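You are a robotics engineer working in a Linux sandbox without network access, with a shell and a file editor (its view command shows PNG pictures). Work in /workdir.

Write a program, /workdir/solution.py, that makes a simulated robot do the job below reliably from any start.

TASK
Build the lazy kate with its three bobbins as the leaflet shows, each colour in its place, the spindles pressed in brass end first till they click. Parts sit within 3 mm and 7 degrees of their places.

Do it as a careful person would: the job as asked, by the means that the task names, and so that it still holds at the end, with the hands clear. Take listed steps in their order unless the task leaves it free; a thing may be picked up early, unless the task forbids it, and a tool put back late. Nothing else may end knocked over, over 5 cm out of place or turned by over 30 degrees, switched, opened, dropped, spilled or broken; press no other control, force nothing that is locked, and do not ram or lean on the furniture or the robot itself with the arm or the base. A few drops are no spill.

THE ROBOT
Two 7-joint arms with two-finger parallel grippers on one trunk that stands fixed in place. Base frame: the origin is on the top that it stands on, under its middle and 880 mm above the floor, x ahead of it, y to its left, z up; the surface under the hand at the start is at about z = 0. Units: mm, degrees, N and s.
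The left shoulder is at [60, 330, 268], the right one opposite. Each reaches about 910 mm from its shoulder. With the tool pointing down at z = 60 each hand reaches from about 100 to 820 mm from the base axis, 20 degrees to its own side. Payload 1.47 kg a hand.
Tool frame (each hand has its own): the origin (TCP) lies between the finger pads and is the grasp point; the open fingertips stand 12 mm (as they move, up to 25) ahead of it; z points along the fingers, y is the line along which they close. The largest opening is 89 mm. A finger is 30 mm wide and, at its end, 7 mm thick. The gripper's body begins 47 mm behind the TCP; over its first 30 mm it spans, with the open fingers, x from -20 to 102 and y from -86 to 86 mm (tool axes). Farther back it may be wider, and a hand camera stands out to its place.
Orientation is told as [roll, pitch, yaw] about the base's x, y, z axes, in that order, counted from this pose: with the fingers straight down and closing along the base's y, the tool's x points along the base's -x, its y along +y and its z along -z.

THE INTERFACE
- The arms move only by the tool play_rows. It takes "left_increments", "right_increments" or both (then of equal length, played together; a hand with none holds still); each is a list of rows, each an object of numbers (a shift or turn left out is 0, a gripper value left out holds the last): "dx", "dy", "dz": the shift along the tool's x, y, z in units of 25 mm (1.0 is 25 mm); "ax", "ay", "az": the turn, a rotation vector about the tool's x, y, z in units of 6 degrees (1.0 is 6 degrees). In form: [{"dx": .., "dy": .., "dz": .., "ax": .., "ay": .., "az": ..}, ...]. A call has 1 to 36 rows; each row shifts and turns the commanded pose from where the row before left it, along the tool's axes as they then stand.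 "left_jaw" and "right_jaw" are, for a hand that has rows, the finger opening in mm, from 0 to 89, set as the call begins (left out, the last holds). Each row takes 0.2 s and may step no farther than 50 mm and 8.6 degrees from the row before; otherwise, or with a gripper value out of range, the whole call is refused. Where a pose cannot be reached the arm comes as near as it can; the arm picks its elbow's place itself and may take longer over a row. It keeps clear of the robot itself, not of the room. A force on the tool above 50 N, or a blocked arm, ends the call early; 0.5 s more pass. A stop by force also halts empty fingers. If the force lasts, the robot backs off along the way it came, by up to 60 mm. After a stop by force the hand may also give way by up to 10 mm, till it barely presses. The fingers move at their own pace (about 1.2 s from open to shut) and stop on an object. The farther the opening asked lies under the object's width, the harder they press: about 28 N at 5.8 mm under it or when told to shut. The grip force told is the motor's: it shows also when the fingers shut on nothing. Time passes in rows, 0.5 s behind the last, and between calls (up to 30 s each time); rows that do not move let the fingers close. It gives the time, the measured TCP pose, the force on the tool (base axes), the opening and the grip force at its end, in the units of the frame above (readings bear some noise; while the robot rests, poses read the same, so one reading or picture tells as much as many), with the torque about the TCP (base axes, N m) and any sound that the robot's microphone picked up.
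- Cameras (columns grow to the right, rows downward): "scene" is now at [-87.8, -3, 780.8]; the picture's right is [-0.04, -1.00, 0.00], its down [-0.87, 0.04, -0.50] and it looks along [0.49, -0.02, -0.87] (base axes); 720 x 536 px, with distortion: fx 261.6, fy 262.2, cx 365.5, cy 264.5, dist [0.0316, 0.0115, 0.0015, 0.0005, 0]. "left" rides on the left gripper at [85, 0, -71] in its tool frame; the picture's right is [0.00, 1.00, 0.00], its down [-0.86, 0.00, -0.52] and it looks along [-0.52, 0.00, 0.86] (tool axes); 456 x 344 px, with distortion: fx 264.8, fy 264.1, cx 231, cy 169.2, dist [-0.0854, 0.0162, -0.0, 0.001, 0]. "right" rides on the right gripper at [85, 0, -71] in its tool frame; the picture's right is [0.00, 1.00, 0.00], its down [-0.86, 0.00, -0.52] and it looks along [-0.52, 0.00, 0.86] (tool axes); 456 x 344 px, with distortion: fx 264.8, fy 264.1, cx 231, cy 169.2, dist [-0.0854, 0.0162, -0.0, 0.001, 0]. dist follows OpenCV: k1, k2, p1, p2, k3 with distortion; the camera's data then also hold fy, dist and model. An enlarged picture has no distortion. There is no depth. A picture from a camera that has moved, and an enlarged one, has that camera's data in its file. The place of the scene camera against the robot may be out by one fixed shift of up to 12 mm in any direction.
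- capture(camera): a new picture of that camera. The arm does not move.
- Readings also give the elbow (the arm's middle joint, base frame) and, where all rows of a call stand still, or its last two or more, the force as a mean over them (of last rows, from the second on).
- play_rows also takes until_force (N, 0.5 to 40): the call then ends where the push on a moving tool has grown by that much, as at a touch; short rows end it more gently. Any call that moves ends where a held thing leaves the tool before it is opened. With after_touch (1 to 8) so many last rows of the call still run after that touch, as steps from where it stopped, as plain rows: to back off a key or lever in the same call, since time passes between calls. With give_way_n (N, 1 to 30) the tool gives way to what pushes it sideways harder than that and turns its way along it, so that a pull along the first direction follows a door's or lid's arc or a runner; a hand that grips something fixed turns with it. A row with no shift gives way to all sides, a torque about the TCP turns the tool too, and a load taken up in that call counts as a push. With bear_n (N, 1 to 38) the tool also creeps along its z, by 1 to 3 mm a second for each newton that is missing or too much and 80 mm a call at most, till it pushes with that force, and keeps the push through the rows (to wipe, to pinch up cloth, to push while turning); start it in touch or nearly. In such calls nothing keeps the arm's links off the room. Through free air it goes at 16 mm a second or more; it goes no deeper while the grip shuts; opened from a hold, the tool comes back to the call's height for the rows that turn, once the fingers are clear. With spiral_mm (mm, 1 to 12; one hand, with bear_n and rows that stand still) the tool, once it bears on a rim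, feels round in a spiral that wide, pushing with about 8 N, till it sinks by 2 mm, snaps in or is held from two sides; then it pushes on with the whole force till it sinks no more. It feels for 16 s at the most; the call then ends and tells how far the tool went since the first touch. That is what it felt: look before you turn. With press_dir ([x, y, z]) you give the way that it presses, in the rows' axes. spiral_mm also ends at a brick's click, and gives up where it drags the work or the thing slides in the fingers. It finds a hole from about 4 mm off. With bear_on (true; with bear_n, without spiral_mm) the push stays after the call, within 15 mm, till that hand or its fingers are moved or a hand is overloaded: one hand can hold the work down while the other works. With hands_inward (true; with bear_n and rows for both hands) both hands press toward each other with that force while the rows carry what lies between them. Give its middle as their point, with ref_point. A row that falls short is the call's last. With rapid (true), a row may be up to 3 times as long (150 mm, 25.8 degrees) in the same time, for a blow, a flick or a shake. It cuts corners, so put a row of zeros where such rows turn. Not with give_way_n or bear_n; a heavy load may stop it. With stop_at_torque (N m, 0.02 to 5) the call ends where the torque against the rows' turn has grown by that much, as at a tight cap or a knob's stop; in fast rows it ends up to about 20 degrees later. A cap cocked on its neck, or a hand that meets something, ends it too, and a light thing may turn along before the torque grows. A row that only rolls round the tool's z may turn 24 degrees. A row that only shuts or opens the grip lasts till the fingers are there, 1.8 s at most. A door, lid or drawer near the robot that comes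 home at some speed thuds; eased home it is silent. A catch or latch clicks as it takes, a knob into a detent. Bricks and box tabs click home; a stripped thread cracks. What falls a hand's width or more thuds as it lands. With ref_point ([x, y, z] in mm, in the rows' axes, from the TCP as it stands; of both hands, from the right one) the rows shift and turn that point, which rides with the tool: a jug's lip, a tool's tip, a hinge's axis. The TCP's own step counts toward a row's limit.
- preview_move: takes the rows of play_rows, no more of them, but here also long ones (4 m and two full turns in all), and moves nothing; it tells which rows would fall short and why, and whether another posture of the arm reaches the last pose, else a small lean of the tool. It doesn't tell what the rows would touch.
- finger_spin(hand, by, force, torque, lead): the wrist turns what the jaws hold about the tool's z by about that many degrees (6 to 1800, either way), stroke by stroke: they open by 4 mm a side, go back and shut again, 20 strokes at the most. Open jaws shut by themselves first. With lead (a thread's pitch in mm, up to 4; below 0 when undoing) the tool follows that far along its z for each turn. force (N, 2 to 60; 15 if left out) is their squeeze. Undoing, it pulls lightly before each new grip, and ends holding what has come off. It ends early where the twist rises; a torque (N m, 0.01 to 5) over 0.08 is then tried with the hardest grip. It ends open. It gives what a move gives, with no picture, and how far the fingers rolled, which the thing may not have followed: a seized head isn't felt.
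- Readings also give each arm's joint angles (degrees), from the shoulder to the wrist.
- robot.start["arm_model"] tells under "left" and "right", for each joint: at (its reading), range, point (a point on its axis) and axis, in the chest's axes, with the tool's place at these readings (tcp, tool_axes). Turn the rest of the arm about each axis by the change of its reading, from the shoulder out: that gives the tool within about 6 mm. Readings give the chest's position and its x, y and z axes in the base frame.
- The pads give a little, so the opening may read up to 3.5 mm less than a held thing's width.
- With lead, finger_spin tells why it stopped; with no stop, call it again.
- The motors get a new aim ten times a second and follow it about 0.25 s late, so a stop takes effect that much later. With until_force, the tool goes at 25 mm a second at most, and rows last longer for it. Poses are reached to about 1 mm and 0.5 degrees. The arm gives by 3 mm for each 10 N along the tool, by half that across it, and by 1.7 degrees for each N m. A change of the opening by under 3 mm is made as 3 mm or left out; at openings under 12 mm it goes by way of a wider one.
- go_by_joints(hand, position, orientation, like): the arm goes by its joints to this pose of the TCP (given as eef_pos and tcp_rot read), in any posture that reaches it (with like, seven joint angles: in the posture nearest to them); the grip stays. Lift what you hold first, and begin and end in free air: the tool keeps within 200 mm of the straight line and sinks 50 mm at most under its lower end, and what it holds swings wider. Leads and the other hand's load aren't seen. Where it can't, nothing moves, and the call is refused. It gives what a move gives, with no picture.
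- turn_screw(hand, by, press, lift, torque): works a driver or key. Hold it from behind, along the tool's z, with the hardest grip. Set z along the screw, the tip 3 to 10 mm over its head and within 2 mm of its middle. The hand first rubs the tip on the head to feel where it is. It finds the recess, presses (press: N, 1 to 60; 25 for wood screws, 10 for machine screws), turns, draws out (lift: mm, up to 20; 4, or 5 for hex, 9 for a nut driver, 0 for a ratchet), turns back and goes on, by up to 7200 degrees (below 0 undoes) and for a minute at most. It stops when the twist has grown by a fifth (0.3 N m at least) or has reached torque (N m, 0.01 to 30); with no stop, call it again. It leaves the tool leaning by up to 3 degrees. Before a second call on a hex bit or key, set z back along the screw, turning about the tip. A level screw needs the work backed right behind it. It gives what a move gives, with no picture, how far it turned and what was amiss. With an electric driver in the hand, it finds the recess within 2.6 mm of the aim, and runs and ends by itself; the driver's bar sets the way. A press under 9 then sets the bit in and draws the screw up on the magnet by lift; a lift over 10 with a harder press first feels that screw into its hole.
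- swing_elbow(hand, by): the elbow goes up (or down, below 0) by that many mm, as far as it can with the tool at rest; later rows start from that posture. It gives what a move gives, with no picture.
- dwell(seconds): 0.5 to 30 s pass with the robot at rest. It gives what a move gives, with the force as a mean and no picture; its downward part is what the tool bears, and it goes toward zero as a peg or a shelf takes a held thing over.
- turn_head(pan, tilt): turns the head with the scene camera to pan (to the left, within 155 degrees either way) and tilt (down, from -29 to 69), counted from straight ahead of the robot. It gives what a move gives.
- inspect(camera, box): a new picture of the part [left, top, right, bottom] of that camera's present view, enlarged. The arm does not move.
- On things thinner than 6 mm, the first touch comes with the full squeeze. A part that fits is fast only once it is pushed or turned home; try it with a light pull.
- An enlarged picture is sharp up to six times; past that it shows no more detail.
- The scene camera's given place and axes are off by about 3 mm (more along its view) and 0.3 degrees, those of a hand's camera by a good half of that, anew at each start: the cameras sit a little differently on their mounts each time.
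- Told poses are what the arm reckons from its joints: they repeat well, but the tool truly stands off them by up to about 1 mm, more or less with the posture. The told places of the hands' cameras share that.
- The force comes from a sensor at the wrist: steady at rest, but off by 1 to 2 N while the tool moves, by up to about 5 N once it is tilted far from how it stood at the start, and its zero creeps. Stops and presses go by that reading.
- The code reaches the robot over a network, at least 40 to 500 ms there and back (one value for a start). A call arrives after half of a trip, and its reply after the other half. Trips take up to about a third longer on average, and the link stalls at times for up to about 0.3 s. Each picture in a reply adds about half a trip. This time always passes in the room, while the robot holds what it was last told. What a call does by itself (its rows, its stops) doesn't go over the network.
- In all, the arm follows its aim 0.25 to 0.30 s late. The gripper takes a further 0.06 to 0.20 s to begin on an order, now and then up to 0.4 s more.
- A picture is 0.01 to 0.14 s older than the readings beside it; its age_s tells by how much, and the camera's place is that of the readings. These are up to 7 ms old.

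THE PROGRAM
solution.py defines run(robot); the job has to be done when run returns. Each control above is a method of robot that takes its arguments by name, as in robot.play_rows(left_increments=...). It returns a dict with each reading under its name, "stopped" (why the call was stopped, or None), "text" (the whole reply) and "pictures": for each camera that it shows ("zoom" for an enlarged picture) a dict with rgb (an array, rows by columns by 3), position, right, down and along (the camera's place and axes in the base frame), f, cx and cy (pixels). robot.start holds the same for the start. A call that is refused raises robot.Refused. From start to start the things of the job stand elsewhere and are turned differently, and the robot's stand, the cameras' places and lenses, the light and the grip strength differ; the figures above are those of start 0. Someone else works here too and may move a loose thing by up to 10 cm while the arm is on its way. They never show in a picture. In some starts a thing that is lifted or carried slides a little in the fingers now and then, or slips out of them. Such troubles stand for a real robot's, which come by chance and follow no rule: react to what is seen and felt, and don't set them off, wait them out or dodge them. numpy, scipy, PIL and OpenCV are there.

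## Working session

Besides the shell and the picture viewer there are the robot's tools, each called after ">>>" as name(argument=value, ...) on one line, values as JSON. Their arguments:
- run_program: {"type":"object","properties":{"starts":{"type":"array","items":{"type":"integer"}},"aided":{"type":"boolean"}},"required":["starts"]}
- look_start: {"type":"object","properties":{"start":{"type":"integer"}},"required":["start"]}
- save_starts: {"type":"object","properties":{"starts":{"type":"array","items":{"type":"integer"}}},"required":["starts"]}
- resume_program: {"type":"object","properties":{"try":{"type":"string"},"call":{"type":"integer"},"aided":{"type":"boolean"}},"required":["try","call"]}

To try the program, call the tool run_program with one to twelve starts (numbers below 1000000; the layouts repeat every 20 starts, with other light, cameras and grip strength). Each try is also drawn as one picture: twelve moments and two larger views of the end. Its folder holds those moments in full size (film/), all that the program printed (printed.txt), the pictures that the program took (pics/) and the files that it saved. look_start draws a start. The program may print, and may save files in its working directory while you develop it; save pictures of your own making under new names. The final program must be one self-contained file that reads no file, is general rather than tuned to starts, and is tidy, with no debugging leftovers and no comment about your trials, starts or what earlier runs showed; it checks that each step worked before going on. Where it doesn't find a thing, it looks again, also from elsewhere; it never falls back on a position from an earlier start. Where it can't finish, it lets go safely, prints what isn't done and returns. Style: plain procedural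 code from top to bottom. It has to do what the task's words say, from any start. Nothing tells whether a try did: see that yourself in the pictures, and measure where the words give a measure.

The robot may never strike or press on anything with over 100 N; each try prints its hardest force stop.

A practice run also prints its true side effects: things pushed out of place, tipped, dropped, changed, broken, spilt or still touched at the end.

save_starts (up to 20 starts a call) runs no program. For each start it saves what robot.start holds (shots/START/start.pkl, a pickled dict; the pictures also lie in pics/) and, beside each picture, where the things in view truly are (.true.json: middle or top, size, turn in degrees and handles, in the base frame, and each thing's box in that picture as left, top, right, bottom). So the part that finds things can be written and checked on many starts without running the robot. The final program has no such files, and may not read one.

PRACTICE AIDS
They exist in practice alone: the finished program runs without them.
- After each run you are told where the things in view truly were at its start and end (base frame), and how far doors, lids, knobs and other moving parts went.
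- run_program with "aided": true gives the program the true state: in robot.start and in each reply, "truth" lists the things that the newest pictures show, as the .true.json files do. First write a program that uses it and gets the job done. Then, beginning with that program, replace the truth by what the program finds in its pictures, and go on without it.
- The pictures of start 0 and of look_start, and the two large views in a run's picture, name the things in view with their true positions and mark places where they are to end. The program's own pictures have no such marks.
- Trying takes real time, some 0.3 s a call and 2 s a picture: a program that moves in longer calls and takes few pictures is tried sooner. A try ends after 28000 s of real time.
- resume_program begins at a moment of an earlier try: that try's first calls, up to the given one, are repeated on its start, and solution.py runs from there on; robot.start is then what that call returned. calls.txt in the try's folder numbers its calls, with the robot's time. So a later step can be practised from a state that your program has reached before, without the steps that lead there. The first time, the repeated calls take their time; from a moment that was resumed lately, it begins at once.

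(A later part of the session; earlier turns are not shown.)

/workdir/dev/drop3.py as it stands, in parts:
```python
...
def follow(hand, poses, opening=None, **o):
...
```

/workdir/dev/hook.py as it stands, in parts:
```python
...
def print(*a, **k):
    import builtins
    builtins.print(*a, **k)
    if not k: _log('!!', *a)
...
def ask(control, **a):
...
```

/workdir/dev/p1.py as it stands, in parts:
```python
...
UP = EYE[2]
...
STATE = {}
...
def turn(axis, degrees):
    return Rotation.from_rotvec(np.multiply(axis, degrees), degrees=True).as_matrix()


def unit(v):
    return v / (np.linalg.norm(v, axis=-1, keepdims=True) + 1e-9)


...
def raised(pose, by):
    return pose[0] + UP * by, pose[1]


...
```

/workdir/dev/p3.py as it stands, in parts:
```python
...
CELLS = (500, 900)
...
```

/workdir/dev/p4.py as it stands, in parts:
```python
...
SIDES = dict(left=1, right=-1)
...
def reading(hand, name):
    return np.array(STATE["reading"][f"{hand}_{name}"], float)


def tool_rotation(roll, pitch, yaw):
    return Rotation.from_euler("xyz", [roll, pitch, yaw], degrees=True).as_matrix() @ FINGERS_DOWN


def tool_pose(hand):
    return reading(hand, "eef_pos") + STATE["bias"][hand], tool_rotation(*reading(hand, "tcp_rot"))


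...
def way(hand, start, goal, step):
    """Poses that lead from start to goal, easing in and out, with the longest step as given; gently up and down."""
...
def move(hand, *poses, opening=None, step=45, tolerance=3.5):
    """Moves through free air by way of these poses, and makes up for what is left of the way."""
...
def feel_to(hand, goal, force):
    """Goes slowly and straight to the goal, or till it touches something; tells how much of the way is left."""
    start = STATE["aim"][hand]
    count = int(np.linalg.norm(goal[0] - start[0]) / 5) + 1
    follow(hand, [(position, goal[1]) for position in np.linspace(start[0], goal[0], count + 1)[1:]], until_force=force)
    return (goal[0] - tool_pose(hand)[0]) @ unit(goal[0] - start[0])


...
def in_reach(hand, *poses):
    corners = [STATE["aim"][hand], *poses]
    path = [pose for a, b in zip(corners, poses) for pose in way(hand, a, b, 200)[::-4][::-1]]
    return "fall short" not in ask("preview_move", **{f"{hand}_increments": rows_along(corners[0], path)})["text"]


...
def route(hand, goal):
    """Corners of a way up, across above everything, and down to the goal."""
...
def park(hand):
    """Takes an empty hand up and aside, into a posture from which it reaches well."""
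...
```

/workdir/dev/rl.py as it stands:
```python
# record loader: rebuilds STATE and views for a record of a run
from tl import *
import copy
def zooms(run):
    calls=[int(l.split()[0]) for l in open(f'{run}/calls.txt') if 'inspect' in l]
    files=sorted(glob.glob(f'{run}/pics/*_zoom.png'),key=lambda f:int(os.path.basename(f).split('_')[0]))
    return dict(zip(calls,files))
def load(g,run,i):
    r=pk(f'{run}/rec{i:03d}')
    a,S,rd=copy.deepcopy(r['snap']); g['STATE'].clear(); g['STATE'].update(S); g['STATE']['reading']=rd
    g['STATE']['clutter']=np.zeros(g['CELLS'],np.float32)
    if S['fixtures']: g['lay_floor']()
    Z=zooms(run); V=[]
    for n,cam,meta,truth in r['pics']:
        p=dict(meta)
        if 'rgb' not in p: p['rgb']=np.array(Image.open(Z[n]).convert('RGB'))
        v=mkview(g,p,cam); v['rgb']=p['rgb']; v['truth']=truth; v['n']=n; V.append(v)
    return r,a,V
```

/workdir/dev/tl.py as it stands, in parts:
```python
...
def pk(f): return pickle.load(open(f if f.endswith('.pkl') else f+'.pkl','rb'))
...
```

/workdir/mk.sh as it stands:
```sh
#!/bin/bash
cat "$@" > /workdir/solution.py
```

```bash
cd /workdir/dev; sed -n '/JOB bar/,/JOB post/p' ../runs/024_start214/log.txt | sed -e 's/  */ /g' -e 's/\[ /[/g' -e 's/stopped in row \([0-9]*\).*/STOP\1/' | grep -v 'capture\|inspect\|first_in' | cut -c1-150 | sed -n '10,16p;45,135p'
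```

```text
 #341 t=686.6 r n=1 p=[265.7 -83.6 209.9] r=[0.0, -0.2, -90.0] F=[-0.4, 0.0, -0.1] w=24.2 
 #342 t=687.8 r n=1 p=[265.4 -84.8 209.2] r=[0.0, -0.2, -90.0] F=[-0.6, 0.1, 0.0] w=24.2 
 #343 t=690.8 r n=9 g p=[265.6 -84. 176.4] r=[0.0, -0.2, -90.0] F=[-0.7, 0.3, 1.1] w=24.2 STOP9
check_grip[65] #343 (0.3s): bar [265.2 -84.2 155.4] tilt 0.0 q=0.48 | err [-0.8 -0.2 0.4] true tilt 0 grip [-0.2 -0.4 21. ] up [-0.2 -0. ]
 #345 t=693.4 r n=1 p=[265.7 -84. 176.3] r=[0.0, -0.2, -90.0] F=[-0.4, 0.0, 0.3] w=36.3 
 #346 t=695.1 r n=3 p=[265.3 -84.3 228.6] r=[0.0, -0.2, -90.1] F=[-0.5, 0.1, 0.1] w=36.3 
seen_height[66] #346 (0.1s): 0.028986612789822175 bar [265.3 -84.6 155. ] tilt 0.0 q=0.00 | err [-0.7 -0.6 -0. ] true tilt 0
 #377 t=756.9 l n=10 p=[259.3 209. 295.2] r=[0.1, 17.6, 20.1] F=[-0.5, 0.0, -0.6] w=33.9 
 #378 t=759.0 go_by_joints 
survey[71] #378 (0.8s): missing [] odd knob [258.3 209.6 29.3] tilt 0.4 q=0.00 | err [1.3 0.6 3.3] true tilt 0
 #383 t=766.3 l n=11 p=[258.9 210.1 123. ] r=[0.0, -0.1, 55.7] F=[-0.5, -0.1, -0.7] w=40.2 
look_closely[72] #383 (0.2s): knob [257.9 209.5 25.5] tilt 0.4 q=0.86 | err [0.9 0.5 -0.5] true tilt 0
 #386 t=769.0 l n=1 p=[258.5 210. 118.7] r=[0.1, 0.0, 55.6] F=[-0.8, 0.3, -0.6] w=40.2 
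 #387 t=773.5 l n=17 g p=[258.6 210.5 37.3] r=[0.0, 0.0, 55.7] F=[-0.9, -0.2, -0.5] w=40.2 
 #388 t=775.8 l n=1 p=[258.5 210.5 37.3] r=[0.0, 0.0, 55.7] F=[-0.9, -0.2, -0.3] w=23.0 
 #389 t=778.0 l n=6 p=[258.4 210.5 119.3] r=[0.0, 0.0, 55.7] F=[-0.7, -0.1, -0.7] w=23.0 
 #391 t=782.7 l n=16 p=[266.3 1.5 214.2] r=[0.0, 0.0, 55.6] F=[-0.7, -0.3, -0.6] w=23.0 
check_grip[73] #391 (0.2s): knob [266.2 2.3 201.2] tilt 3.7 q=0.42 | err [1.2 1.3 -0.8] true tilt 0 grip [-0.7 0.5 13. ] up [-3.7 -0. ]
 #393 t=784.9 l n=1 p=[265.7 -1.3 208.6] r=[0.0, -3.7, 55.8] F=[-0.9, -0.2, -1.0] w=23.0 
 #394 t=786.6 l n=7 g p=[265.3 -0.3 202.3] r=[0.1, -3.7, 55.8] F=[-0.8, 0.1, -0.4] w=23.0 STOP4
 #395 t=789.0 l n=7 g p=[264.9 -1. 200.3] r=[-0.2, -3.5, 55.7] F=[-3.8, 1.8, 10.9] w=22.2 
 #396 t=790.4 l n=4 g p=[264.7 -0.5 199.3] r=[0.0, -3.6, 55.8] F=[-1.2, 0.0, -0.5] w=22.2 STOP2
 #397 t=792.9 l n=7 g p=[264.3 -0.8 198.8] r=[-0.2, -3.6, 55.8] F=[-3.8, 4.9, 15.6] w=22.2 
check_grip[74] #397 (0.3s): knob [264.9 0.4 187.8] tilt 7.6 q=0.37 | err [1.9 2.4 -1.2] true tilt 10 grip [-0.7 0.2 11. ] up [4. -0.]
 #399 t=795.2 l n=2 p=[263.7 0.3 206.3] r=[0.0, -3.6, 55.8] F=[-0.7, -0.7, -1.1] w=22.2 
 #400 t=796.4 l n=1 p=[264.7 -0.6 214.5] r=[-0.1, -3.6, 55.8] F=[-0.6, 0.1, -0.8] w=22.2 
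check_grip[75] #400 (0.3s): knob [265.2 0.9 203.6] tilt 7.6 q=0.52 | err [1.2 1.9 -1.4] true tilt 10 grip [-0.9 0.5 11. ] up [4. -0.]
 #402 t=798.7 l n=1 p=[265.9 -0.3 207.3] r=[-0.2, 3.9, 55.6] F=[-0.3, 0.3, -0.4] w=22.2 
 #403 t=800.6 l n=6 g p=[265.6 -0.1 200.5] r=[-0.2, 3.7, 55.7] F=[-0.9, 0.9, 0.0] w=22.2 STOP4
 #404 t=803.0 l n=7 g p=[265.7 -0.2 200. ] r=[-0.5, 3.8, 55.7] F=[-3.7, 4.6, 15.0] w=22.2 
check_grip[76] #404 (0.3s): knob [265.6 0.1 188.9] tilt 0.5 q=0.50 | err [1.6 2.1 -1.1] true tilt 4 grip [-1. 0.3 11. ] up [4. -0.]
 #406 t=805.3 l n=2 p=[265. 1.6 205.8] r=[-0.2, 3.8, 55.6] F=[-0.5, -0.3, -1.0] w=22.2 
 #407 t=806.6 l n=1 p=[265.4 -1.2 215.3] r=[-0.2, 3.8, 55.7] F=[-0.7, 0.0, -0.8] w=22.2 
check_grip[77] #407 (0.3s): knob [265.5 -0.6 204.8] tilt 0.3 q=0.44 | err [1.5 1.4 -1.2] true tilt 4 grip [-1.3 0.3 10.5] up [4. -0.]
 #409 t=808.8 l n=1 p=[267.4 -0. 207.9] r=[-0.2, 3.8, 55.7] F=[-0.5, -0.4, -0.3] w=22.2 
 #410 t=810.5 l n=5 g p=[267.7 -0.7 200.8] r=[-0.2, 3.8, 55.7] F=[-0.7, 0.3, 0.2] w=22.2 STOP4
 #411 t=812.9 l n=7 g p=[268. -1.2 200.6] r=[-0.6, 4.0, 55.6] F=[-3.2, 2.3, 14.7] w=22.2 
check_grip[78] #411 (0.2s): knob [268.3 -0.9 189.5] tilt 0.6 q=0.51 | err [1.3 2.1 -1.5] true tilt 4 grip [-1.2 0. 11.1] up [4. -0.]
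 #413 t=815.3 l n=2 p=[266.9 0.7 205.8] r=[-0.2, 3.8, 55.7] F=[-0.6, 0.1, -0.6] w=22.2 
 #414 t=816.5 l n=1 p=[268.3 -1.9 214.6] r=[-0.2, 3.8, 55.7] F=[-0.8, -0.3, -0.7] w=22.2 
check_grip[79] #414 (0.3s): knob [268.4 -1.4 203.5] tilt 0.3 q=0.50 | err [1.4 1.6 -1.5] true tilt 4 grip [-1.3 0.2 11. ] up [4. -0.]
 #416 t=818.6 l n=1 p=[266.1 2. 207.4] r=[0.2, 4.1, 55.7] F=[-0.6, 0.0, -0.7] w=22.2 
 #417 t=820.5 l n=6 g p=[265.6 1.9 197.9] r=[0.3, 4.0, 55.7] F=[-1.3, 0.7, 0.4] w=22.2 STOP5
 #418 t=823.0 l n=7 g p=[265.3 2.4 197.2] r=[-0.1, 4.1, 55.7] F=[-0.2, -0.1, 2.9] w=22.2 
 #419 t=824.6 l n=3 g p=[265.2 3. 185.8] r=[0.1, 4.1, 55.7] F=[0.2, -0.4, 0.4] w=22.2 STOP3
check_grip[80] #419 (0.2s): knob [265.1 3.6 175. ] tilt 0.2 q=0.53 | err [1.1 1.6 -2. ] true tilt 4 grip [-1.2 0.4 10.7] up [4. -0.]
 #421 t=827.1 l n=1 p=[265.3 2.9 185.8] r=[0.1, 4.1, 55.8] F=[-0.4, 0.0, -0.3] w=34.3 
 #422 t=828.7 l n=3 p=[265. 3.3 229.3] r=[0.0, 4.2, 55.8] F=[-0.5, 0.0, -0.4] w=34.3 
seen_height[81] #422 (0.1s): 0.8534742571363552 knob [265.3 0.6 173.5] tilt 0.0 q=0.00 | err [1.3 -1.4 -0.5] true tilt 0
=== JOB knob None [265.2 -84.6 173.5] t=828.7 wall=2497
 #424 t=831.9 l n=4 p=[265.4 3.2 295.4] r=[0.1, 4.1, 55.8] F=[-0.9, 0.1, -0.8] w=34.3 
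 #425 t=834.8 go_by_joints 
 #427 t=838.4 r n=10 p=[223.4 -279.4 119.8] r=[-0.4, -0.2, -59.5] F=[-0.6, 0.2, 0.5] w=39.8 
look_closely[82] #427 (0.3s): knob [223.5 -280.2 25.5] tilt 0.0 q=0.82 | err [0.5 -0.2 -0.5] true tilt 0
 #430 t=841.3 r n=1 p=[222.3 -280.5 119.6] r=[-0.3, -0.2, -59.4] F=[-0.5, 0.0, 0.4] w=39.8 
 #431 t=845.9 r n=17 g p=[223.9 -280. 38.6] r=[-0.3, -0.1, -59.4] F=[-0.4, -0.1, 0.2] w=39.8 
 #432 t=848.3 r n=1 p=[223.9 -280.1 38.6] r=[-0.3, -0.1, -59.5] F=[-0.1, 0.2, 0.3] w=22.2 
 #433 t=849.5 r n=6 p=[223.9 -280.1 38.6] r=[-0.3, -0.1, -59.5] F=[-0.4, 0.0, 0.2] w=22.2 right hand out of reach, approached as far as the arm can: r
 #435 t=854.2 r n=15 p=[265.4 -84. 136.1] r=[0.0, 0.2, -59.7] F=[-0.3, -6.5, 3.5] w=22.2 
 #436 t=856.4 r n=6 p=[265.3 -83.8 215.4] r=[-0.3, -0.4, -59.9] F=[-0.3, 0.0, 0.2] w=22.2 
check_grip[83] #436 (0.2s): knob [265.2 -84.1 202.1] tilt 0.4 q=0.41 | err [0.2 -0.1 0.1] true tilt 1 grip [-0.1 -0.2 13.3] up [-0.1 0. ]
 #438 t=858.7 r n=1 p=[265.5 -84.2 208.4] r=[-0.3, -0.4, -59.9] F=[-0.5, 0.3, 0.2] w=22.2 
 #439 t=861.1 r n=7 g p=[265. -83.9 183.2] r=[-0.3, -0.4, -59.9] F=[-0.2, 0.4, 0.2] w=22.2 
check_grip[84] #439 (0.3s): knob [265. -84.5 169.6] tilt 0.4 q=0.44 | err [-0. -0.5 -0.4] true tilt 1 grip [-0.4 -0.3 13.6] up [-0.1 0. ]
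 #441 t=863.6 r n=1 p=[265. -84. 183.1] r=[-0.3, -0.4, -59.9] F=[-0.2, 0.2, 0.2] w=34.3 heard: thud
 #442 t=865.2 r n=3 p=[265.2 -84.6 228.6] r=[-0.3, -0.4, -59.9] F=[-0.3, 0.6, 0.2] w=34.3 
seen_height[85] #442 (0.1s): None knob [265.2 -84.6 173.5] tilt 0.0 q=0.00 | err [13.2 20.4 150.5] true tilt 89
 #444 t=867.7 r n=1 p=[265. -84.9 244.8] r=[-0.1, 0.0, -59.9] F=[-0.2, 0.2, 0.3] w=0.0 
 #445 t=870.3 r n=8 g p=[265.2 -85.1 208.3] r=[-0.1, 0.0, -59.9] F=[-0.4, 0.2, 0.3] w=0.0 
 #446 t=872.0 r n=3 p=[265.4 -85.2 245. ] r=[0.0, 0.0, -59.9] F=[-0.2, 0.1, 0.1] w=0.0 
push_down[86] #443 (0.1s): None
seen_height[86] #446 (0.1s): None knob [265.2 -84.6 173.5] tilt 0.0 q=0.00 | err [13.2 20.4 150.5] true tilt 89
 #448 t=874.0 r n=1 p=[265.5 -85. 244.8] r=[-0.1, 0.0, -59.9] F=[-0.3, 0.2, 0.3] w=0.0 
 #449 t=876.5 r n=8 g p=[265.1 -85.3 208.5] r=[0.0, 0.1, -59.9] F=[-0.5, 0.7, 0.4] w=0.0 
 #450 t=878.1 r n=3 p=[265.1 -85.2 245.6] r=[0.0, 0.1, -59.9] F=[-0.4, 0.3, 0.2] w=0.0 
push_down[87] #447 (0.0s): None
seen_height[87] #450 (0.1s): None knob [265.2 -84.6 173.5] tilt 0.0 q=0.00 | err [13.2 20.4 150.5] true tilt 89
!! the knob isn't in its place
 #452 t=880.5 r n=3 p=[264.6 -84.6 295.8] r=[0.0, 0.1, -59.9] F=[-0.1, 0.2, 0.0] w=0.0 
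 #453 t=884.2 go_by_joints 
survey[88] #453 (1.7s): missing [] odd knob [345.4 162.6 24.1] tilt 90.0 q=0.35 | err [89.4 33.6 -150.9] true tilt 3
 #458 t=892.0 r n=9 p=[289.7 -286.4 120.2] r=[0.1, 0.0, -39.9] F=[-0.1, 0.3, 0.1] w=40.2 
look_closely[89] #458 (0.3s): knob [289.5 -288.2 25.5] tilt 0.0 q=0.83 | err [0.5 -0.2 -0.5] true tilt 0
 #461 t=895.1 r n=1 p=[289.7 -288.2 120.2] r=[0.0, 0.0, -39.9] F=[-0.3, 0.3, 0.1] w=40.2 
 #462 t=899.5 r n=17 g p=[289.2 -287.8 39.1] r=[0.0, 0.0, -39.9] F=[-0.2, 0.1, 0.3] w=40.2 
 #463 t=901.9 r n=1 p=[289.1 -287.8 39.1] r=[0.0, 0.0, -39.9] F=[-0.3, 0.2, 0.0] w=23.8 
 #464 t=904.0 r n=6 p=[289. -288. 121.3] r=[0.0, 0.0, -39.9] F=[-0.4, 0.4, 0.2] w=23.8 
 #466 t=907.3 r n=16 p=[284.5 -250. 220.8] r=[-0.1, -0.3, -44.9] F=[-0.1, 0.3, 0.2] w=16.4 STOP10
!! the knob slipped out of the fingers
 #467 t=909.2 r n=1 p=[284.5 -249.8 220.7] r=[-0.1, -0.3, -44.9] F=[-0.3, 0.2, 0.1] w=69.8 
 #468 t=910.6 r n=2 p=[284.3 -250. 251. ] r=[0.0, -0.3, -44.9] F=[-0.1, 0.9, 0.1] w=69.8 
 #469 t=913.0 r n=6 p=[264.8 -84.3 235. ] r=[-0.1, -0.4, -44.8] F=[-0.4, 0.4, 0.0] w=69.8 
seen_height[90] #469 (0.1s): None knob [265.2 -84.6 173.5] tilt 0.0 q=0.00 | err [13.2 20.4 150.5] true tilt 89
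 #471 t=915.5 r n=1 p=[264.9 -84.8 245.2] r=[0.2, -0.2, -44.8] F=[-0.4, 0.1, 0.0] w=0.0 
 #472 t=918.0 r n=8 g p=[265. -84.7 208.1] r=[0.1, -0.2, -44.8] F=[-0.4, 0.1, 0.4] w=0.0 
 #473 t=919.6 r n=3 p=[265.2 -84.6 244.9] r=[0.2, -0.2, -44.8] F=[-0.1, 0.2, 0.0] w=0.0 
push_down[91] #470 (0.0s): None
seen_height[91] #473 (0.1s): None knob [265.2 -84.6 173.5] tilt 0.0 q=0.00 | err [13.2 20.4 150.5] true tilt 89
```

View /workdir/runs/024_start214/film.png

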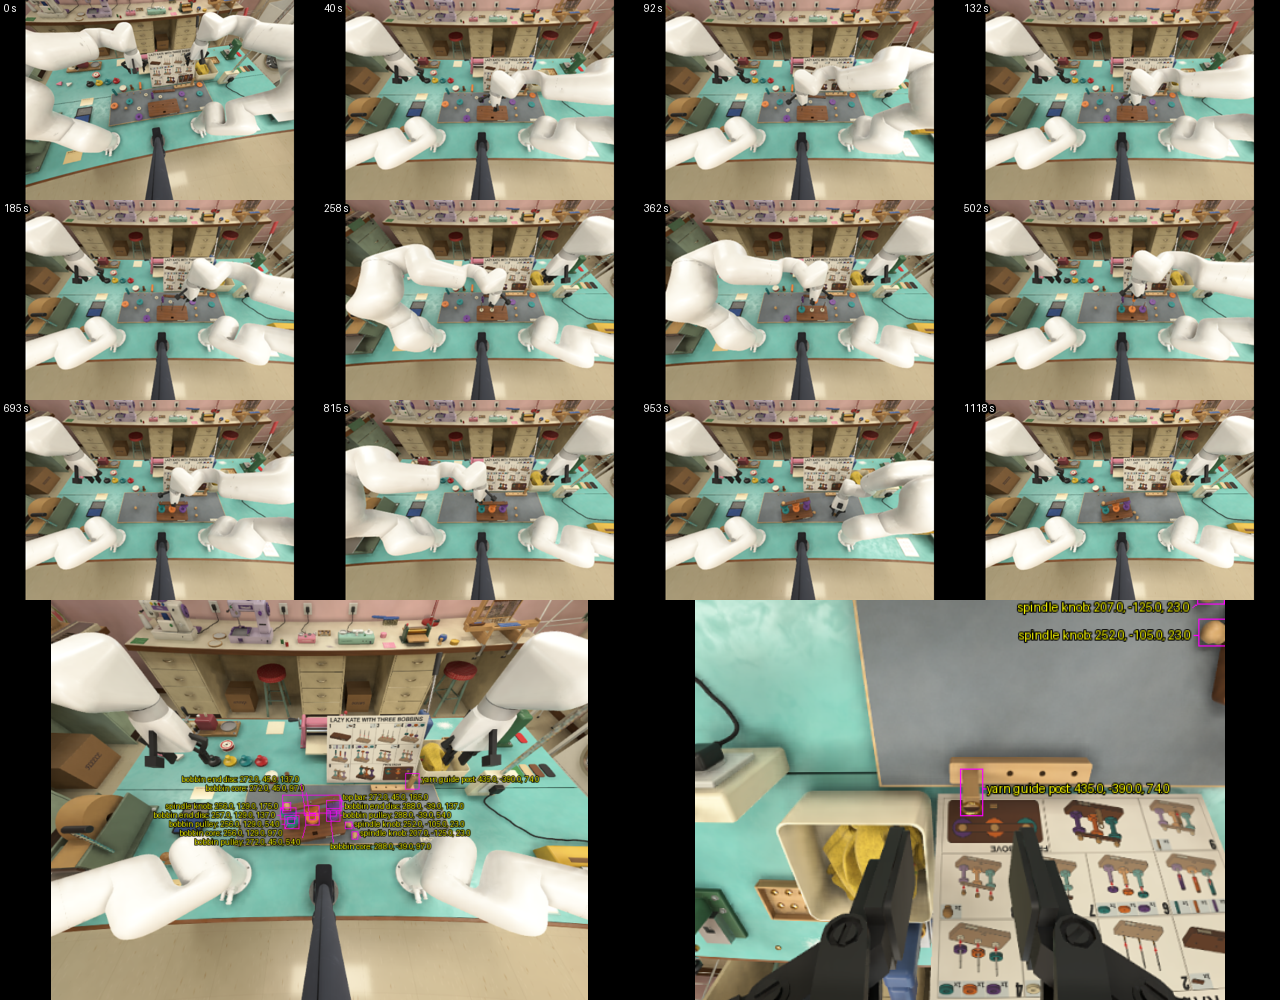

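```bash
cd /workdir/runs; grep -h 'out of reach\|short' 024_*/log.txt 020_*/log.txt 021_*/log.txt 023*/log.txt | grep -v preview | sed 's/  */ /g' | cut -c1-260; sed -n '431,436p' 024_start214/calls.txt | cut -c1-700; ls 024_start214 | grep -v rec
```

```text
 #433 t=849.5 r n=6 p=[ 223.9 -280.1 38.6] r=[-0.3, -0.1, -59.5] F=[-0.4, 0.0, 0.2] w=22.2 right hand out of reach, approached as far as the arm can: row 1 (row 1: joint 4 at its end (1 is at the shoul
 #154 t=214.5 l n=29 p=[ 206.8 -261.7 222.5] r=[0.3, -0.2, 49.3] F=[-0.4, 0.1, 0.1] w=47.5 left hand out of reach, approached as far as the arm can: row 22 (row 22: the arm would meet the other arm; sh
 #155 t=215.3 l n=7 p=[ 206.8 -261.4 222.6] r=[0.2, -0.2, 49.3] F=[-0.5, 0.2, 0.0] w=47.5 left hand out of reach, approached as far as the arm can: row 1 (row 1: the arm would meet the other arm; shor
 #156 t=216.2 l n=7 p=[ 206.8 -261.4 222.6] r=[0.2, -0.2, 49.3] F=[-0.5, 0.2, 0.0] w=47.5 left hand out of reach, approached as far as the arm can: row 1 (row 1: the arm would meet the other arm; shor
 #157 t=217.0 l n=7 p=[ 206.8 -261.4 222.5] r=[0.2, -0.2, 49.3] F=[-0.5, 0.2, -0.1] w=47.5 left hand out of reach, approached as far as the arm can: row 1 (row 1: the arm would meet the other arm; shor
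 #550 t=901.3 r n=17 g p=[ 199.5 -236.1 51.5] r=[-0.1, 0.0, -30.0] F=[0.5, 0.1, -0.6] w=39.7 right hand out of reach, approached as far as the arm can: row 15 (row 15: joint 2, 4 at its end (1 is at the 
 #71 t=149.2 l n=5 p=[249.5 300.8 128.8] r=[0.1, -17.5, 20.0] F=[-0.1, 0.0, 0.2] w=7.5 left hand out of reach, approached as far as the arm can: row 5 (row 5: joint 2, 4 at its end (1 is at the sho
 #72 t=150.2 l n=1 p=[250.5 301.4 127.4] r=[0.1, -17.5, 20.1] F=[0.0, 0.1, -0.4] w=7.5 left hand out of reach, approached as far as the arm can: row 1 (row 1: joint 2, 4 at its end (1 is at the sho
 #73 t=151.2 l n=1 p=[250.4 301.2 126.2] r=[0.3, -16.9, 20.0] F=[0.2, -0.4, -0.3] w=7.5 left hand out of reach, approached as far as the arm can: row 1 (row 1: joint 2, 4 at its end (1 is at the sho
 #74 t=152.2 l n=1 p=[250.5 301.2 126.3] r=[0.3, -17.0, 20.0] F=[0.3, -0.1, -0.4] w=7.5 left hand out of reach, approached as far as the arm can: row 1 (row 1: joint 2, 4 at its end (1 is at the sho
 #124 t=234.0 l n=10 p=[250.1 301. 129.4] r=[0.1, -17.6, 20.2] F=[-0.1, 0.0, -0.1] w=7.5 left hand out of reach, approached as far as the arm can: row 10 (row 10: joint 2, 4 at its end (1 is at the s
 #125 t=235.0 l n=1 p=[250.8 300.8 127.9] r=[0.1, -17.5, 20.2] F=[0.1, -0.1, -0.1] w=7.5 left hand out of reach, approached as far as the arm can: row 1 (row 1: joint 2, 4 at its end (1 is at the sho
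 #126 t=236.1 l n=1 p=[250.6 301. 127. ] r=[0.3, -17.0, 20.1] F=[0.3, -0.3, 0.0] w=7.5 left hand out of reach, approached as far as the arm can: row 1 (row 1: joint 2, 4 at its end (1 is at the sho
 #127 t=237.1 l n=1 p=[250.7 300.6 125.6] r=[0.3, -17.0, 20.1] F=[-0.3, 0.0, -0.2] w=7.5 left hand out of reach, approached as far as the arm can: row 1 (row 1: joint 2, 4 at its end (1 is at the sho
431 845.9 s play_rows
432 848.3 s play_rows
433 849.5 s play_rows
434 850.2 s preview_move
435 854.2 s play_rows
436 856.4 s play_rows
calls.txt
film
film.png
log.txt
pics
printed.txt
solution.py
```

```bash
cd /workdir/dev; python3 - <<'EOF'
from rl import *
for i in (82,83):
    r=pk(f'/workdir/runs/024_start214/rec{i:03d}'); rd=r['snap'][2]; print(rd['right_joint angles'],rd['right_elbow'],rd['right_eef_pos'])
s=pk('/workdir/shots/0/start.pkl'); print([j['range'] for j in s['arm_model']['right']['joints']] if 'joints' in s['arm_model']['right'] else s['arm_model']['right'])
EOF
sed -n '/JOB pad/,/JOB pulley/p' ../runs/024_start216/log.txt | sed -e 's/  */ /g' -e 's/\[ /[/g' -e 's/stopped in row \([0-9]*\).*/STOP\1/' | grep -v 'capture\|inspect' | cut -c1-250 | grep -B3 -A3 '!!\|preview' | head -70
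```

```text
[35.8, -69.8, -23.5, 179.2, -23.6, 70.9, -85.0] [-137.0, -498.0, 413.9] [223.7, -279.3, 119.8]
[124.1, -60.8, -56.0, 141.6, -46.5, 86.0, -27.2] [231.0, -506.0, 436.0] [265.6, -83.7, 215.4]
{'at': [81.27, -28.49, -48.54, 121.75, -21.36, 78.77, -139.26], 'range': [[-175.0, 175.0], [-116.0, 118.0], [-175.0, 175.0], [-3.0, 181.0], [-175.0, 175.0], [-95.0, 178.0], [-175.0, 175.0]], 'point': [[60.0, -330.0, 0.0], [60.0, -330.0, 0.0], [38.8, -468.1, 257.6], [82.3, -443.9, 274.1], [365.8, -236.8, 278.5], [365.8, -236.8, 278.5], [423.5, -187.1, 181.6]], 'axis': [[0.0, 0.0, 1.0], [-0.9884, 0.1518, 0.0], [-0.0724, -0.4714, 0.8789], [-0.5545, 0.7515, 0.3574], [0.7431, 0.6405, -0.194], [-0.6529, 0.7575, 0.0002], [0.0005, 0.0007, -1.0]], 'slides': [False, False, False, False, False, False, False], 'tcp': [423.5, -187.0, 31.8], 'tool_axes': [[-1.0, -0.0003, -0.0005], [-0.0003, 1.0, 0.0007], [0.0005, 0.0007, -1.0]]}
 #139 t=202.6 r n=6 p=[264.5 -85.6 226.2] r=[0.2, 0.6, -56.7] F=[-0.2, 0.4, -0.5] w=40.3 
seen_height[22] #139 (0.2s): 0.9080926521821979 pad [265.8 -84. 42. ] tilt 0.0 q=0.00 | err [0.8 -0. -0. ] true tilt 0
=== JOB pad None [266. -169. 42.] t=202.6 wall=462
 #141 preview right hand would fall short: row 3 (row 3: joint 2, 4 at its end (1 is at the shoulder); short by 52.0 mm and 0.0 degrees; no clear posture reaches the last pose from here; it does with the tool turne
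 #142 preview right hand would fall short: row 3 (row 3: joint 2, 4 at its end (1 is at the shoulder); short by 52.0 mm and 0.0 degrees; no clear posture reaches the last pose from here; it does with the tool turne
 #143 preview right hand would fall short: row 3 (row 3: joint 2, 4 at its end (1 is at the shoulder); short by 52.0 mm and 0.0 degrees; another posture of the arm reaches the last pose)
 #144 preview right hand would fall short: row 4 (row 4: joint 2, 4 at its end (1 is at the shoulder); short by 52.0 mm and 0.0 degrees; another posture of the arm reaches the last pose)
 #145 preview right hand would fall short: row 2, 3, 4 (row 2: the arm would meet the robot's body; short by 22.0 mm and 6.0 degrees; no clear posture reaches the last pose from here; it does with the tool turned b
 #146 preview right hand would fall short: row 5 (row 5: joint 2, 4 at its end (1 is at the shoulder); short by 52.0 mm and 0.0 degrees; another posture of the arm reaches the last pose)
 #147 preview right hand would fall short: row 6 (row 6: joint 2, 4 at its end (1 is at the shoulder); short by 52.0 mm and 0.0 degrees; another posture of the arm reaches the last pose)
 #148 preview right hand would fall short: row 7 (row 7: joint 2, 4 at its end (1 is at the shoulder); short by 52.0 mm and 0.0 degrees; another posture of the arm reaches the last pose)
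 #149 preview right hand would fall short: row 8 (row 8: joint 2, 4 at its end (1 is at the shoulder); short by 52.0 mm and 0.0 degrees; no clear posture reaches the last pose from here; it does with the tool turne
 #150 preview right hand would fall short: row 9 (row 9: joint 2, 4 at its end (1 is at the shoulder); short by 52.0 mm and 0.0 degrees; no clear posture reaches the last pose from here; it does with the tool turne
 #151 t=206.8 r n=4 p=[264.8 -85.4 293.6] r=[0.2, 0.6, -56.7] F=[-0.3, -0.1, -0.2] w=40.3 
 #152 t=209.3 go_by_joints 
first_in_reach[23] #140 (0.4s): left [200.8 -292.5 37.6] lean,yaw [0. 0. -0.] 53 cost 6.8 open 48 rise None
--
 #155 t=215.3 l n=7 p=[206.8 -261.4 222.6] r=[0.2, -0.2, 49.3] F=[-0.5, 0.2, 0.0] w=47.5 left hand out of reach, approached as far as the arm can: row 1 (row 1: the arm would meet the other arm; shor
 #156 t=216.2 l n=7 p=[206.8 -261.4 222.6] r=[0.2, -0.2, 49.3] F=[-0.5, 0.2, 0.0] w=47.5 left hand out of reach, approached as far as the arm can: row 1 (row 1: the arm would meet the other arm; shor
 #157 t=217.0 l n=7 p=[206.8 -261.4 222.5] r=[0.2, -0.2, 49.3] F=[-0.5, 0.2, -0.1] w=47.5 left hand out of reach, approached as far as the arm can: row 1 (row 1: the arm would meet the other arm; shor
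!! the left hand didn't reach its place
 #158 t=218.7 l n=5 p=[206.5 -261.1 293.9] r=[0.2, -0.2, 49.3] F=[-0.2, 0.0, -0.1] w=47.5 
 #159 t=221.7 go_by_joints 
survey[23] #159 (0.7s): missing [] odd pulley purple [380.1 362.3 17.9] tilt 22.1 q=0.44 | err [-0.9 -1.7 0.9] true tilt 21
 #163 preview right hand would fall short: row 4 (row 4: joint 2, 4 at its end (1 is at the shoulder); short by 52.0 mm and 0.0 degrees; no clear posture reaches the last pose from here; it does with the tool turne
 #164 preview right hand would fall short: row 3 (row 3: joint 2, 4 at its end (1 is at the shoulder); short by 52.0 mm and 0.0 degrees; another posture of the arm reaches the last pose)
 #165 preview right hand would fall short: row 1, 2, 3 (row 1: the arm would meet the robot's body; short by 94.0 mm and 2.0 degrees; no clear posture reaches the last pose from here; it does with the tool turned b
 #166 preview right hand would fall short: row 5 (row 5: joint 2, 4 at its end (1 is at the shoulder); short by 52.0 mm and 0.0 degrees; no clear posture reaches the last pose from here; it does with the tool turne
 #167 preview right hand would fall short: row 6 (row 6: joint 2, 4 at its end (1 is at the shoulder); short by 52.0 mm and 0.0 degrees; another posture of the arm reaches the last pose)
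 #168 preview right hand would fall short: row 7 (row 7: joint 2, 4 at its end (1 is at the shoulder); short by 52.0 mm and 0.0 degrees; another posture of the arm reaches the last pose)
 #169 preview right hand would fall short: row 8 (row 8: joint 2, 4 at its end (1 is at the shoulder); short by 52.0 mm and 0.0 degrees; another posture of the arm reaches the last pose)
 #170 preview right hand would fall short: row 9 (row 9: joint 2, 4 at its end (1 is at the shoulder); short by 52.0 mm and 0.0 degrees; another posture of the arm reaches the last pose)
 #171 preview right hand would fall short: row 10 (row 10: joint 2, 4 at its end (1 is at the shoulder); short by 52.0 mm and 0.0 degrees; no clear posture reaches the last pose from here; it does with the tool tur
 #172 preview right hand would fall short: row 11 (row 11: joint 2, 4 at its end (1 is at the shoulder); short by 52.0 mm and 0.0 degrees; no clear posture reaches the last pose from here; it does with the tool tur
 #173 preview left hand would fall short: row 2, 3, 4 (row 2: the arm would meet the other arm; short by 44.0 mm and 1.0 degrees; no clear posture reaches the last pose from here; it does with the tool turned by [-
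 #174 preview left hand would fall short: row 2, 3, 4 (row 2: the arm would meet the other arm; short by 16.0 mm and 0.0 degrees; no clear posture reaches the last pose from here; it does with the tool turned by [-
 #175 preview left hand would fall short: row 5 (row 5: the arm would meet the robot's body; short by 6.0 mm and 0.0 degrees; no clear posture reaches the last pose from here; it does with the tool turned by [-15.0
 #176 preview left hand would fall short: row 4, 5, 6 (row 4: the arm would meet the other arm; short by 11.0 mm and 2.0 degrees; no clear posture reaches the last pose from here; it does with the tool turned by [-
first_in_reach[24] #162 (0.5s): None
!! no hand finds room at the pad and reaches it
survey[24] #176 (0.8s): missing [] odd pulley purple [380.1 362.3 17.9] tilt 22.1 q=0.44 | err [-0.9 -1.7 0.9] true tilt 21
 #180 preview right hand would fall short: row 4 (row 4: joint 2, 4 at its end (1 is at the shoulder); short by 52.0 mm and 0.0 degrees; no clear posture reaches the last pose from here; it does with the tool turne
 #181 preview right hand would fall short: row 3 (row 3: joint 2, 4 at its end (1 is at the shoulder); short by 52.0 mm and 0.0 degrees; another posture of the arm reaches the last pose)
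 #182 preview right hand would fall short: row 1, 2, 3 (row 1: the arm would meet the robot's body; short by 94.0 mm and 2.0 degrees; no clear posture reaches the last pose from here; it does with the tool turned b
 #183 preview right hand would fall short: row 5 (row 5: joint 2, 4 at its end (1 is at the shoulder); short by 52.0 mm and 0.0 degrees; no clear posture reaches the last pose from here; it does with the tool turne
 #184 preview right hand would fall short: row 6 (row 6: joint 2, 4 at its end (1 is at the shoulder); short by 52.0 mm and 0.0 degrees; another posture of the arm reaches the last pose)
 #185 preview right hand would fall short: row 7 (row 7: joint 2, 4 at its end (1 is at the shoulder); short by 52.0 mm and 0.0 degrees; another posture of the arm reaches the last pose)
 #186 preview right hand would fall short: row 8 (row 8: joint 2, 4 at its end (1 is at the shoulder); short by 52.0 mm and 0.0 degrees; another posture of the arm reaches the last pose)
 #187 preview right hand would fall short: row 9 (row 9: joint 2, 4 at its end (1 is at the shoulder); short by 52.0 mm and 0.0 degrees; another posture of the arm reaches the last pose)
 #188 preview right hand would fall short: row 10 (row 10: joint 2, 4 at its end (1 is at the shoulder); short by 52.0 mm and 0.0 degrees; no clear posture reaches the last pose from here; it does with the tool tur
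 #189 preview right hand would fall short: row 11 (row 11: joint 2, 4 at its end (1 is at the shoulder); short by 52.0 mm and 0.0 degrees; no clear posture reaches the last pose from here; it does with the tool tur
 #190 preview left hand would fall short: row 2, 3, 4 (row 2: the arm would meet the other arm; short by 44.0 mm and 1.0 degrees; no clear posture reaches the last pose from here; it does with the tool turned by [-
 #191 preview left hand would fall short: row 2, 3, 4 (row 2: the arm would meet the other arm; short by 16.0 mm and 0.0 degrees; no clear posture reaches the last pose from here; it does with the tool turned by [-
 #192 preview left hand would fall short: row 5 (row 5: the arm would meet the robot's body; short by 6.0 mm and 0.0 degrees; no clear posture reaches the last pose from here; it does with the tool turned by [-15.0
 #193 preview left hand would fall short: row 4, 5, 6 (row 4: the arm would meet the other arm; short by 11.0 mm and 2.0 degrees; no clear posture reaches the last pose from here; it does with the tool turned by [-
first_in_reach[25] #179 (0.5s): None
!! no hand finds room at the pad and reaches it
survey[25] #193 (5.3s): missing [] odd pulley purple [380.1 362.3 17.9] tilt 22.1 q=0.44 | err [-0.9 -1.7 0.9] true tilt 21; pad [168.9 -201.1 27.5] tilt 71.4 q=0.70 | err [-30.1 92.9 11.5] true tilt 0
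 #197 preview right hand would fall short: row 8 (row 8: joint 2, 4 at its end (1 is at the shoulder); short by 21.0 mm and 0.0 degrees; another posture of the arm reaches the last pose)
first_in_reach[26] #196 (0.1s): right [177.4 -207.2 48.8] lean,yaw [10.8 42.2 -0. ] 14 cost 34.9 open 48 rise None
 #199 t=239.3 r n=11 p=[176.8 -208.2 130.3] r=[23.8, 37.4, 22.0] F=[-0.3, 0.3, 0.2] w=48.2 
look_closely[26] #199 (0.4s): pad [200.3 -293. 16. ] tilt 0.0 q=0.54 | err [1.3 1. 0. ] true tilt 0
 #202 preview right hand would fall short: row 6 (row 6: joint 2, 4 at its end (1 is at the shoulder); short by 53.0 mm and 0.0 degrees; another posture of the arm reaches the last pose)
 #203 preview right hand would fall short: row 7 (row 7: joint 2, 4 at its end (1 is at the shoulder); short by 53.0 mm and 0.0 degrees; no clear posture reaches the last pose from here; it does with the tool turne
 #204 preview right hand would fall short: row 8 (row 8: joint 2, 4 at its end (1 is at the shoulder); short by 53.0 mm and 0.0 degrees; no clear posture reaches the last pose from here; it does with the tool turne
 #205 preview right hand would fall short: row 9 (row 9: joint 2, 4 at its end (1 is at the shoulder); short by 53.0 mm and 0.0 degrees; another posture of the arm reaches the last pose)
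 #206 preview right hand would fall short: row 11 (row 11: joint 2, 4 at its end (1 is at the shoulder); short by 53.0 mm and 0.0 degrees; another posture of the arm reaches the last pose)
 #207 preview right hand would fall short: row 12, 13 (row 12: the arm would meet the robot's body; short by 11.0 mm and 0.0 degrees; no clear posture reaches the last pose from here; it does with the tool turned b
 #208 preview right hand would fall short: row 3, 4, 5 (row 3: the arm would meet the robot's body; short by 34.0 mm and 13.0 degrees; no clear posture reaches the last pose from here; it does with the tool turned 
 #209 preview right hand would fall short: row 14 (row 14: joint 2, 4 at its end (1 is at the shoulder); short by 53.0 mm and 0.0 degrees; no clear posture reaches the last pose from here; it does with the tool tur
```

```bash
cd /workdir/dev; cat > e10.py <<'EOF'


def run(robot):
    cameras = (*SIDES, "scene")
    STATE.update(robot=robot, reading=robot.start, heard="", cameras={}, grey={}, fixtures={}, built=[], loose=[],
                 mistaken=[], clutter=np.zeros(CELLS, np.float32), bias={camera: np.zeros(3) for camera in cameras},
                 held=dict.fromkeys(SIDES), parked=dict.fromkeys(SIDES, False), floor=np.zeros(CELLS, np.float32))
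    STATE["aim"] = {hand: tool_pose(hand) for hand in SIDES}
    for h in SIDES: park(h)
    h = 'right'; out = {}
    for xy in ((199, -294), (180, -240), (224, -280), (200, -400), (250, -330), (170, -200)):
        row = []
        for yaw in (0, -60, -120, -180):
            for lean in (0, 10, 20):
                rad = unit(np.array([xy[0] - 60, xy[1] + 330, 0.]))
                R = turn(np.cross(UP, rad), lean) @ tool_rotation(0, 0, yaw)
                g = (np.array([*xy, 36.]), R)
                ok = in_reach(h, *route(h, raised(g, 82)), g, raised(g, 82), raised(g, 180))
                row.append('+' if ok else '-')
            row.append(' ')
        print(xy, round(np.hypot(xy[0] - 60, xy[1] + 330)), ''.join(row))
    g = (np.array([223.7, -279.5, 60]), tool_rotation(0, 0, -59.5))
    move(h, *route(h, raised(g, 60)))
    print(reading(h, 'joint angles'))
    feel_to(h, raised(g, -2), 5); print(reading(h, 'joint angles'), tool_pose(h)[0])
    follow(h, way(h, STATE['aim'][h], raised(g, 60), 35)); print(STATE['reading']['text'][:500])
    for by in (40, -40):
        r = ask('swing_elbow', hand=h, by=by); print(by, r['text'].split('\n')[0][:200], reading(h, 'joint angles'), reading(h, 'elbow'))
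    STATE['aim'][h] = tool_pose(h)
    move(h, raised(g, 200), tolerance=np.inf)
EOF
cd ..; ./mk.sh dev/p[1-4].py dev/e10.py; python3 -c "import solution"; grep -h 'look_closely' -A0 runs/024_start{204,206,212}/log.txt | grep -E '\[ ?(18[0-9]|17[0-9]|20[0-9])\.' | cut -c1-100;  grep -h 'first_in_reach' runs/024_start{204,206,212,216}/log.txt | grep -E '\[ ?(18[0-9]|17[0-9]|20[0-9]|19[0-9])\.[0-9]* +-?2' | sed 's/  */ /g'| cut -c1-140
```

```text
look_closely[84] #483 (0.2s): knob  [ 187.7 -242.8   25.5] tilt 0.0 q=0.72 | err [-0.3 -0.8 -0.5] tr
look_closely[22] #159 (0.2s): pad  [175.9 240.9  16. ] tilt 0.0 q=0.56 | err [-0.1 -0.1  0. ] true t
look_closely[75] #414 (0.2s): knob  [202.2 -99.8  25.5] tilt 0.0 q=0.77 | err [ 0.2 -0.8 -0.5] true 
look_closely[59] #326 (0.4s): disc orange [ 208.  -286.4   17.5] tilt 0.0 q=0.51 | err [-1.   0.6 -0
look_closely[71] #383 (0.2s): knob  [182.6  81.9  25.5] tilt 0.0 q=0.70 | err [-0.4 -0.1 -0.5] true 
first_in_reach[84] #471 (0.3s): right [ 189.9 -243.2 42.1] lean,yaw [-26. -15. 0.] -60 cost 1.1 open 40 rise None
first_in_reach[85] #484 (0.0s): right [ 188.4 -244.1 42.1] lean,yaw [-26. -15. 0.] -60 cost -3.9 open 40 rise None
first_in_reach[22] #143 (0.4s): right [176.7 240.6 37.6] lean,yaw [-0. -0. 0.] 24 cost 6.0 open 48 rise None
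first_in_reach[23] #160 (0.0s): right [175.9 240.9 37.6] lean,yaw [-0. -0. 0.] 24 cost -3.5 open 48 rise None
first_in_reach[60] #327 (0.0s): right [ 208.9 -287.7 39.2] lean,yaw [24.8 16.9 -0. ] -56 cost -1.2 open 72 rise None
first_in_reach[23] #140 (0.4s): left [ 200.8 -292.5 37.6] lean,yaw [ 0. 0. -0.] 53 cost 6.8 open 48 rise None
first_in_reach[26] #196 (0.1s): right [ 177.4 -207.2 48.8] lean,yaw [10.8 42.2 -0. ] 14 cost 34.9 open 48 rise None
first_in_reach[27] #201 (0.2s): right [ 203.8 -291.8 39.8] lean,yaw [-3.4 9.4 0. ] -160 cost -1.9 open 48 rise None
first_in_reach[28] #212 (0.0s): right [ 195.7 -294.9 39.8] lean,yaw [-3.9 9.2 0. ] -157 cost -8.4 open 48 rise None
```

>>> run_program(starts=[214], aided=true)

```text
start 214: the program ran to its end; ended at 56 s after 82 calls; force stops 0; side effects: none; picture: runs/025_start214/film.png
truly, at the start (base frame, mm): felt brake pad middle [402.0, 47.0, 16.0], turned -60.0 degrees; bobbin pulley middle [355.0, 193.0, 20.0], turned -90.0 degrees; bobbin core middle [452.0, 310.0, 52.0], turned 104.0 degrees; bobbin end disc middle [330.0, -436.0, 18.0], turned 101.0 degrees; spindle knob middle [294.0, 222.0, 26.0], turned 22.0 degrees; felt brake pad middle [277.0, 117.0, 16.0], turned 102.0 degrees; bobbin pulley middle [335.0, 318.0, 20.0], turned 8.0 degrees; bobbin core middle [519.0, 92.0, 10.0], turned 90.0 degrees; bobbin end disc middle [426.0, -471.0, 18.0], turned 33.0 degrees; spindle knob middle [289.0, -288.0, 26.0], turned -43.0 degrees; felt brake pad middle [358.0, -78.0, 16.0], turned -60.0 degrees; bobbin pulley middle [201.0, 121.0, 20.0], turned -27.0 degrees; bobbin core middle [360.0, -9.0, 52.0], turned -132.0 degrees; bobbin end disc middle [355.0, -275.0, 18.0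], turned -90.0 degrees; spindle knob middle [223.0, -280.0, 26.0], turned -40.0 degrees; top bar middle [414.0, -119.0, 17.0], turned 85.0 degrees
truly, at the end (base frame, mm): felt brake pad middle [402.0, 47.0, 16.0], turned -60.0 degrees; bobbin pulley middle [355.0, 193.0, 20.0], turned -90.0 degrees; bobbin core middle [452.0, 310.0, 52.0], turned 104.0 degrees; bobbin end disc middle [330.0, -436.0, 18.0], turned 101.0 degrees; spindle knob middle [294.0, 222.0, 26.0], turned 22.0 degrees; felt brake pad middle [277.0, 117.0, 16.0], turned 102.0 degrees; bobbin pulley middle [335.0, 318.0, 20.0], turned 8.0 degrees; bobbin core middle [519.0, 92.0, 10.0], turned 90.0 degrees; bobbin end disc middle [426.0, -471.0, 18.0], turned 33.0 degrees; spindle knob middle [289.0, -288.0, 26.0], turned -43.0 degrees; felt brake pad middle [358.0, -78.0, 16.0], turned -60.0 degrees; bobbin pulley middle [201.0, 121.0, 20.0], turned -27.0 degrees; bobbin core middle [360.0, -9.0, 52.0], turned -132.0 degrees; bobbin end disc middle [355.0, -275.0, 18.0], turned -90.0 degrees; spindle knob middle [223.0, -280.0, 26.0], turned -40.0 degrees; top bar middle [414.0, -119.0, 17.0], turned 85.0 degrees
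(199, -294) 144 --+ --+ -++ -++ 
(180, -240) 150 -++ -++ -++ -++ 
(224, -280) 171 -++ +++ +++ +++ 
(200, -400) 157 -++ -++ -++ -++ 
(250, -330) 190 +++ +++ +++ +++ 
(170, -200) 170 -++ -++ -++ -++ 
[ 29.5 -69.2 -16.5 180.1 -16.8  69.3 -91. ]
[ 60.4 -94.7 -74.9 181.2 -74.8  94.6 -59.1] [ 222.3 -280.6   57. ]
t: 50.2
left_eef_pos: [330.2, 400.1, 339.9]
left_tcp_rot: [-0.1, 0.0, 0.0]
left_contact_force: [0.3, -0.4, -0.6]
left_moment: [0.05, 0.05, 0.01]
left_width: 88.9
left_grip_force: 0.1
left_joint angles: [43.7, -52.7, -34.2, 130.2, -26.6, 96.4, -162.0]
left_elbow: [-69.2, 493.9, 480.0]
right_eef_pos: [222.4, -280.3, 119.3]
right_tcp_rot: [0.0, -0.2, -59.3]
right_contact_force: [-0.2, 0.2, 0.1]
right_moment: [-0.04, -0.02, 0.0]
right_width: 88.9
right_grip_force: 0.1
right_joint angles: [69.9, -98.
40 t: 51.6 [ 63.8 -90.7 -50.7 175.9 -51.   93.6 -60.1] [ -32.9 -611.   297. ]
-40 t: 52.9 [ 70.  -98.3 -54.5 174.9 -55.3 101.5 -54.9] [  -1.1 -621.   255.9]
```

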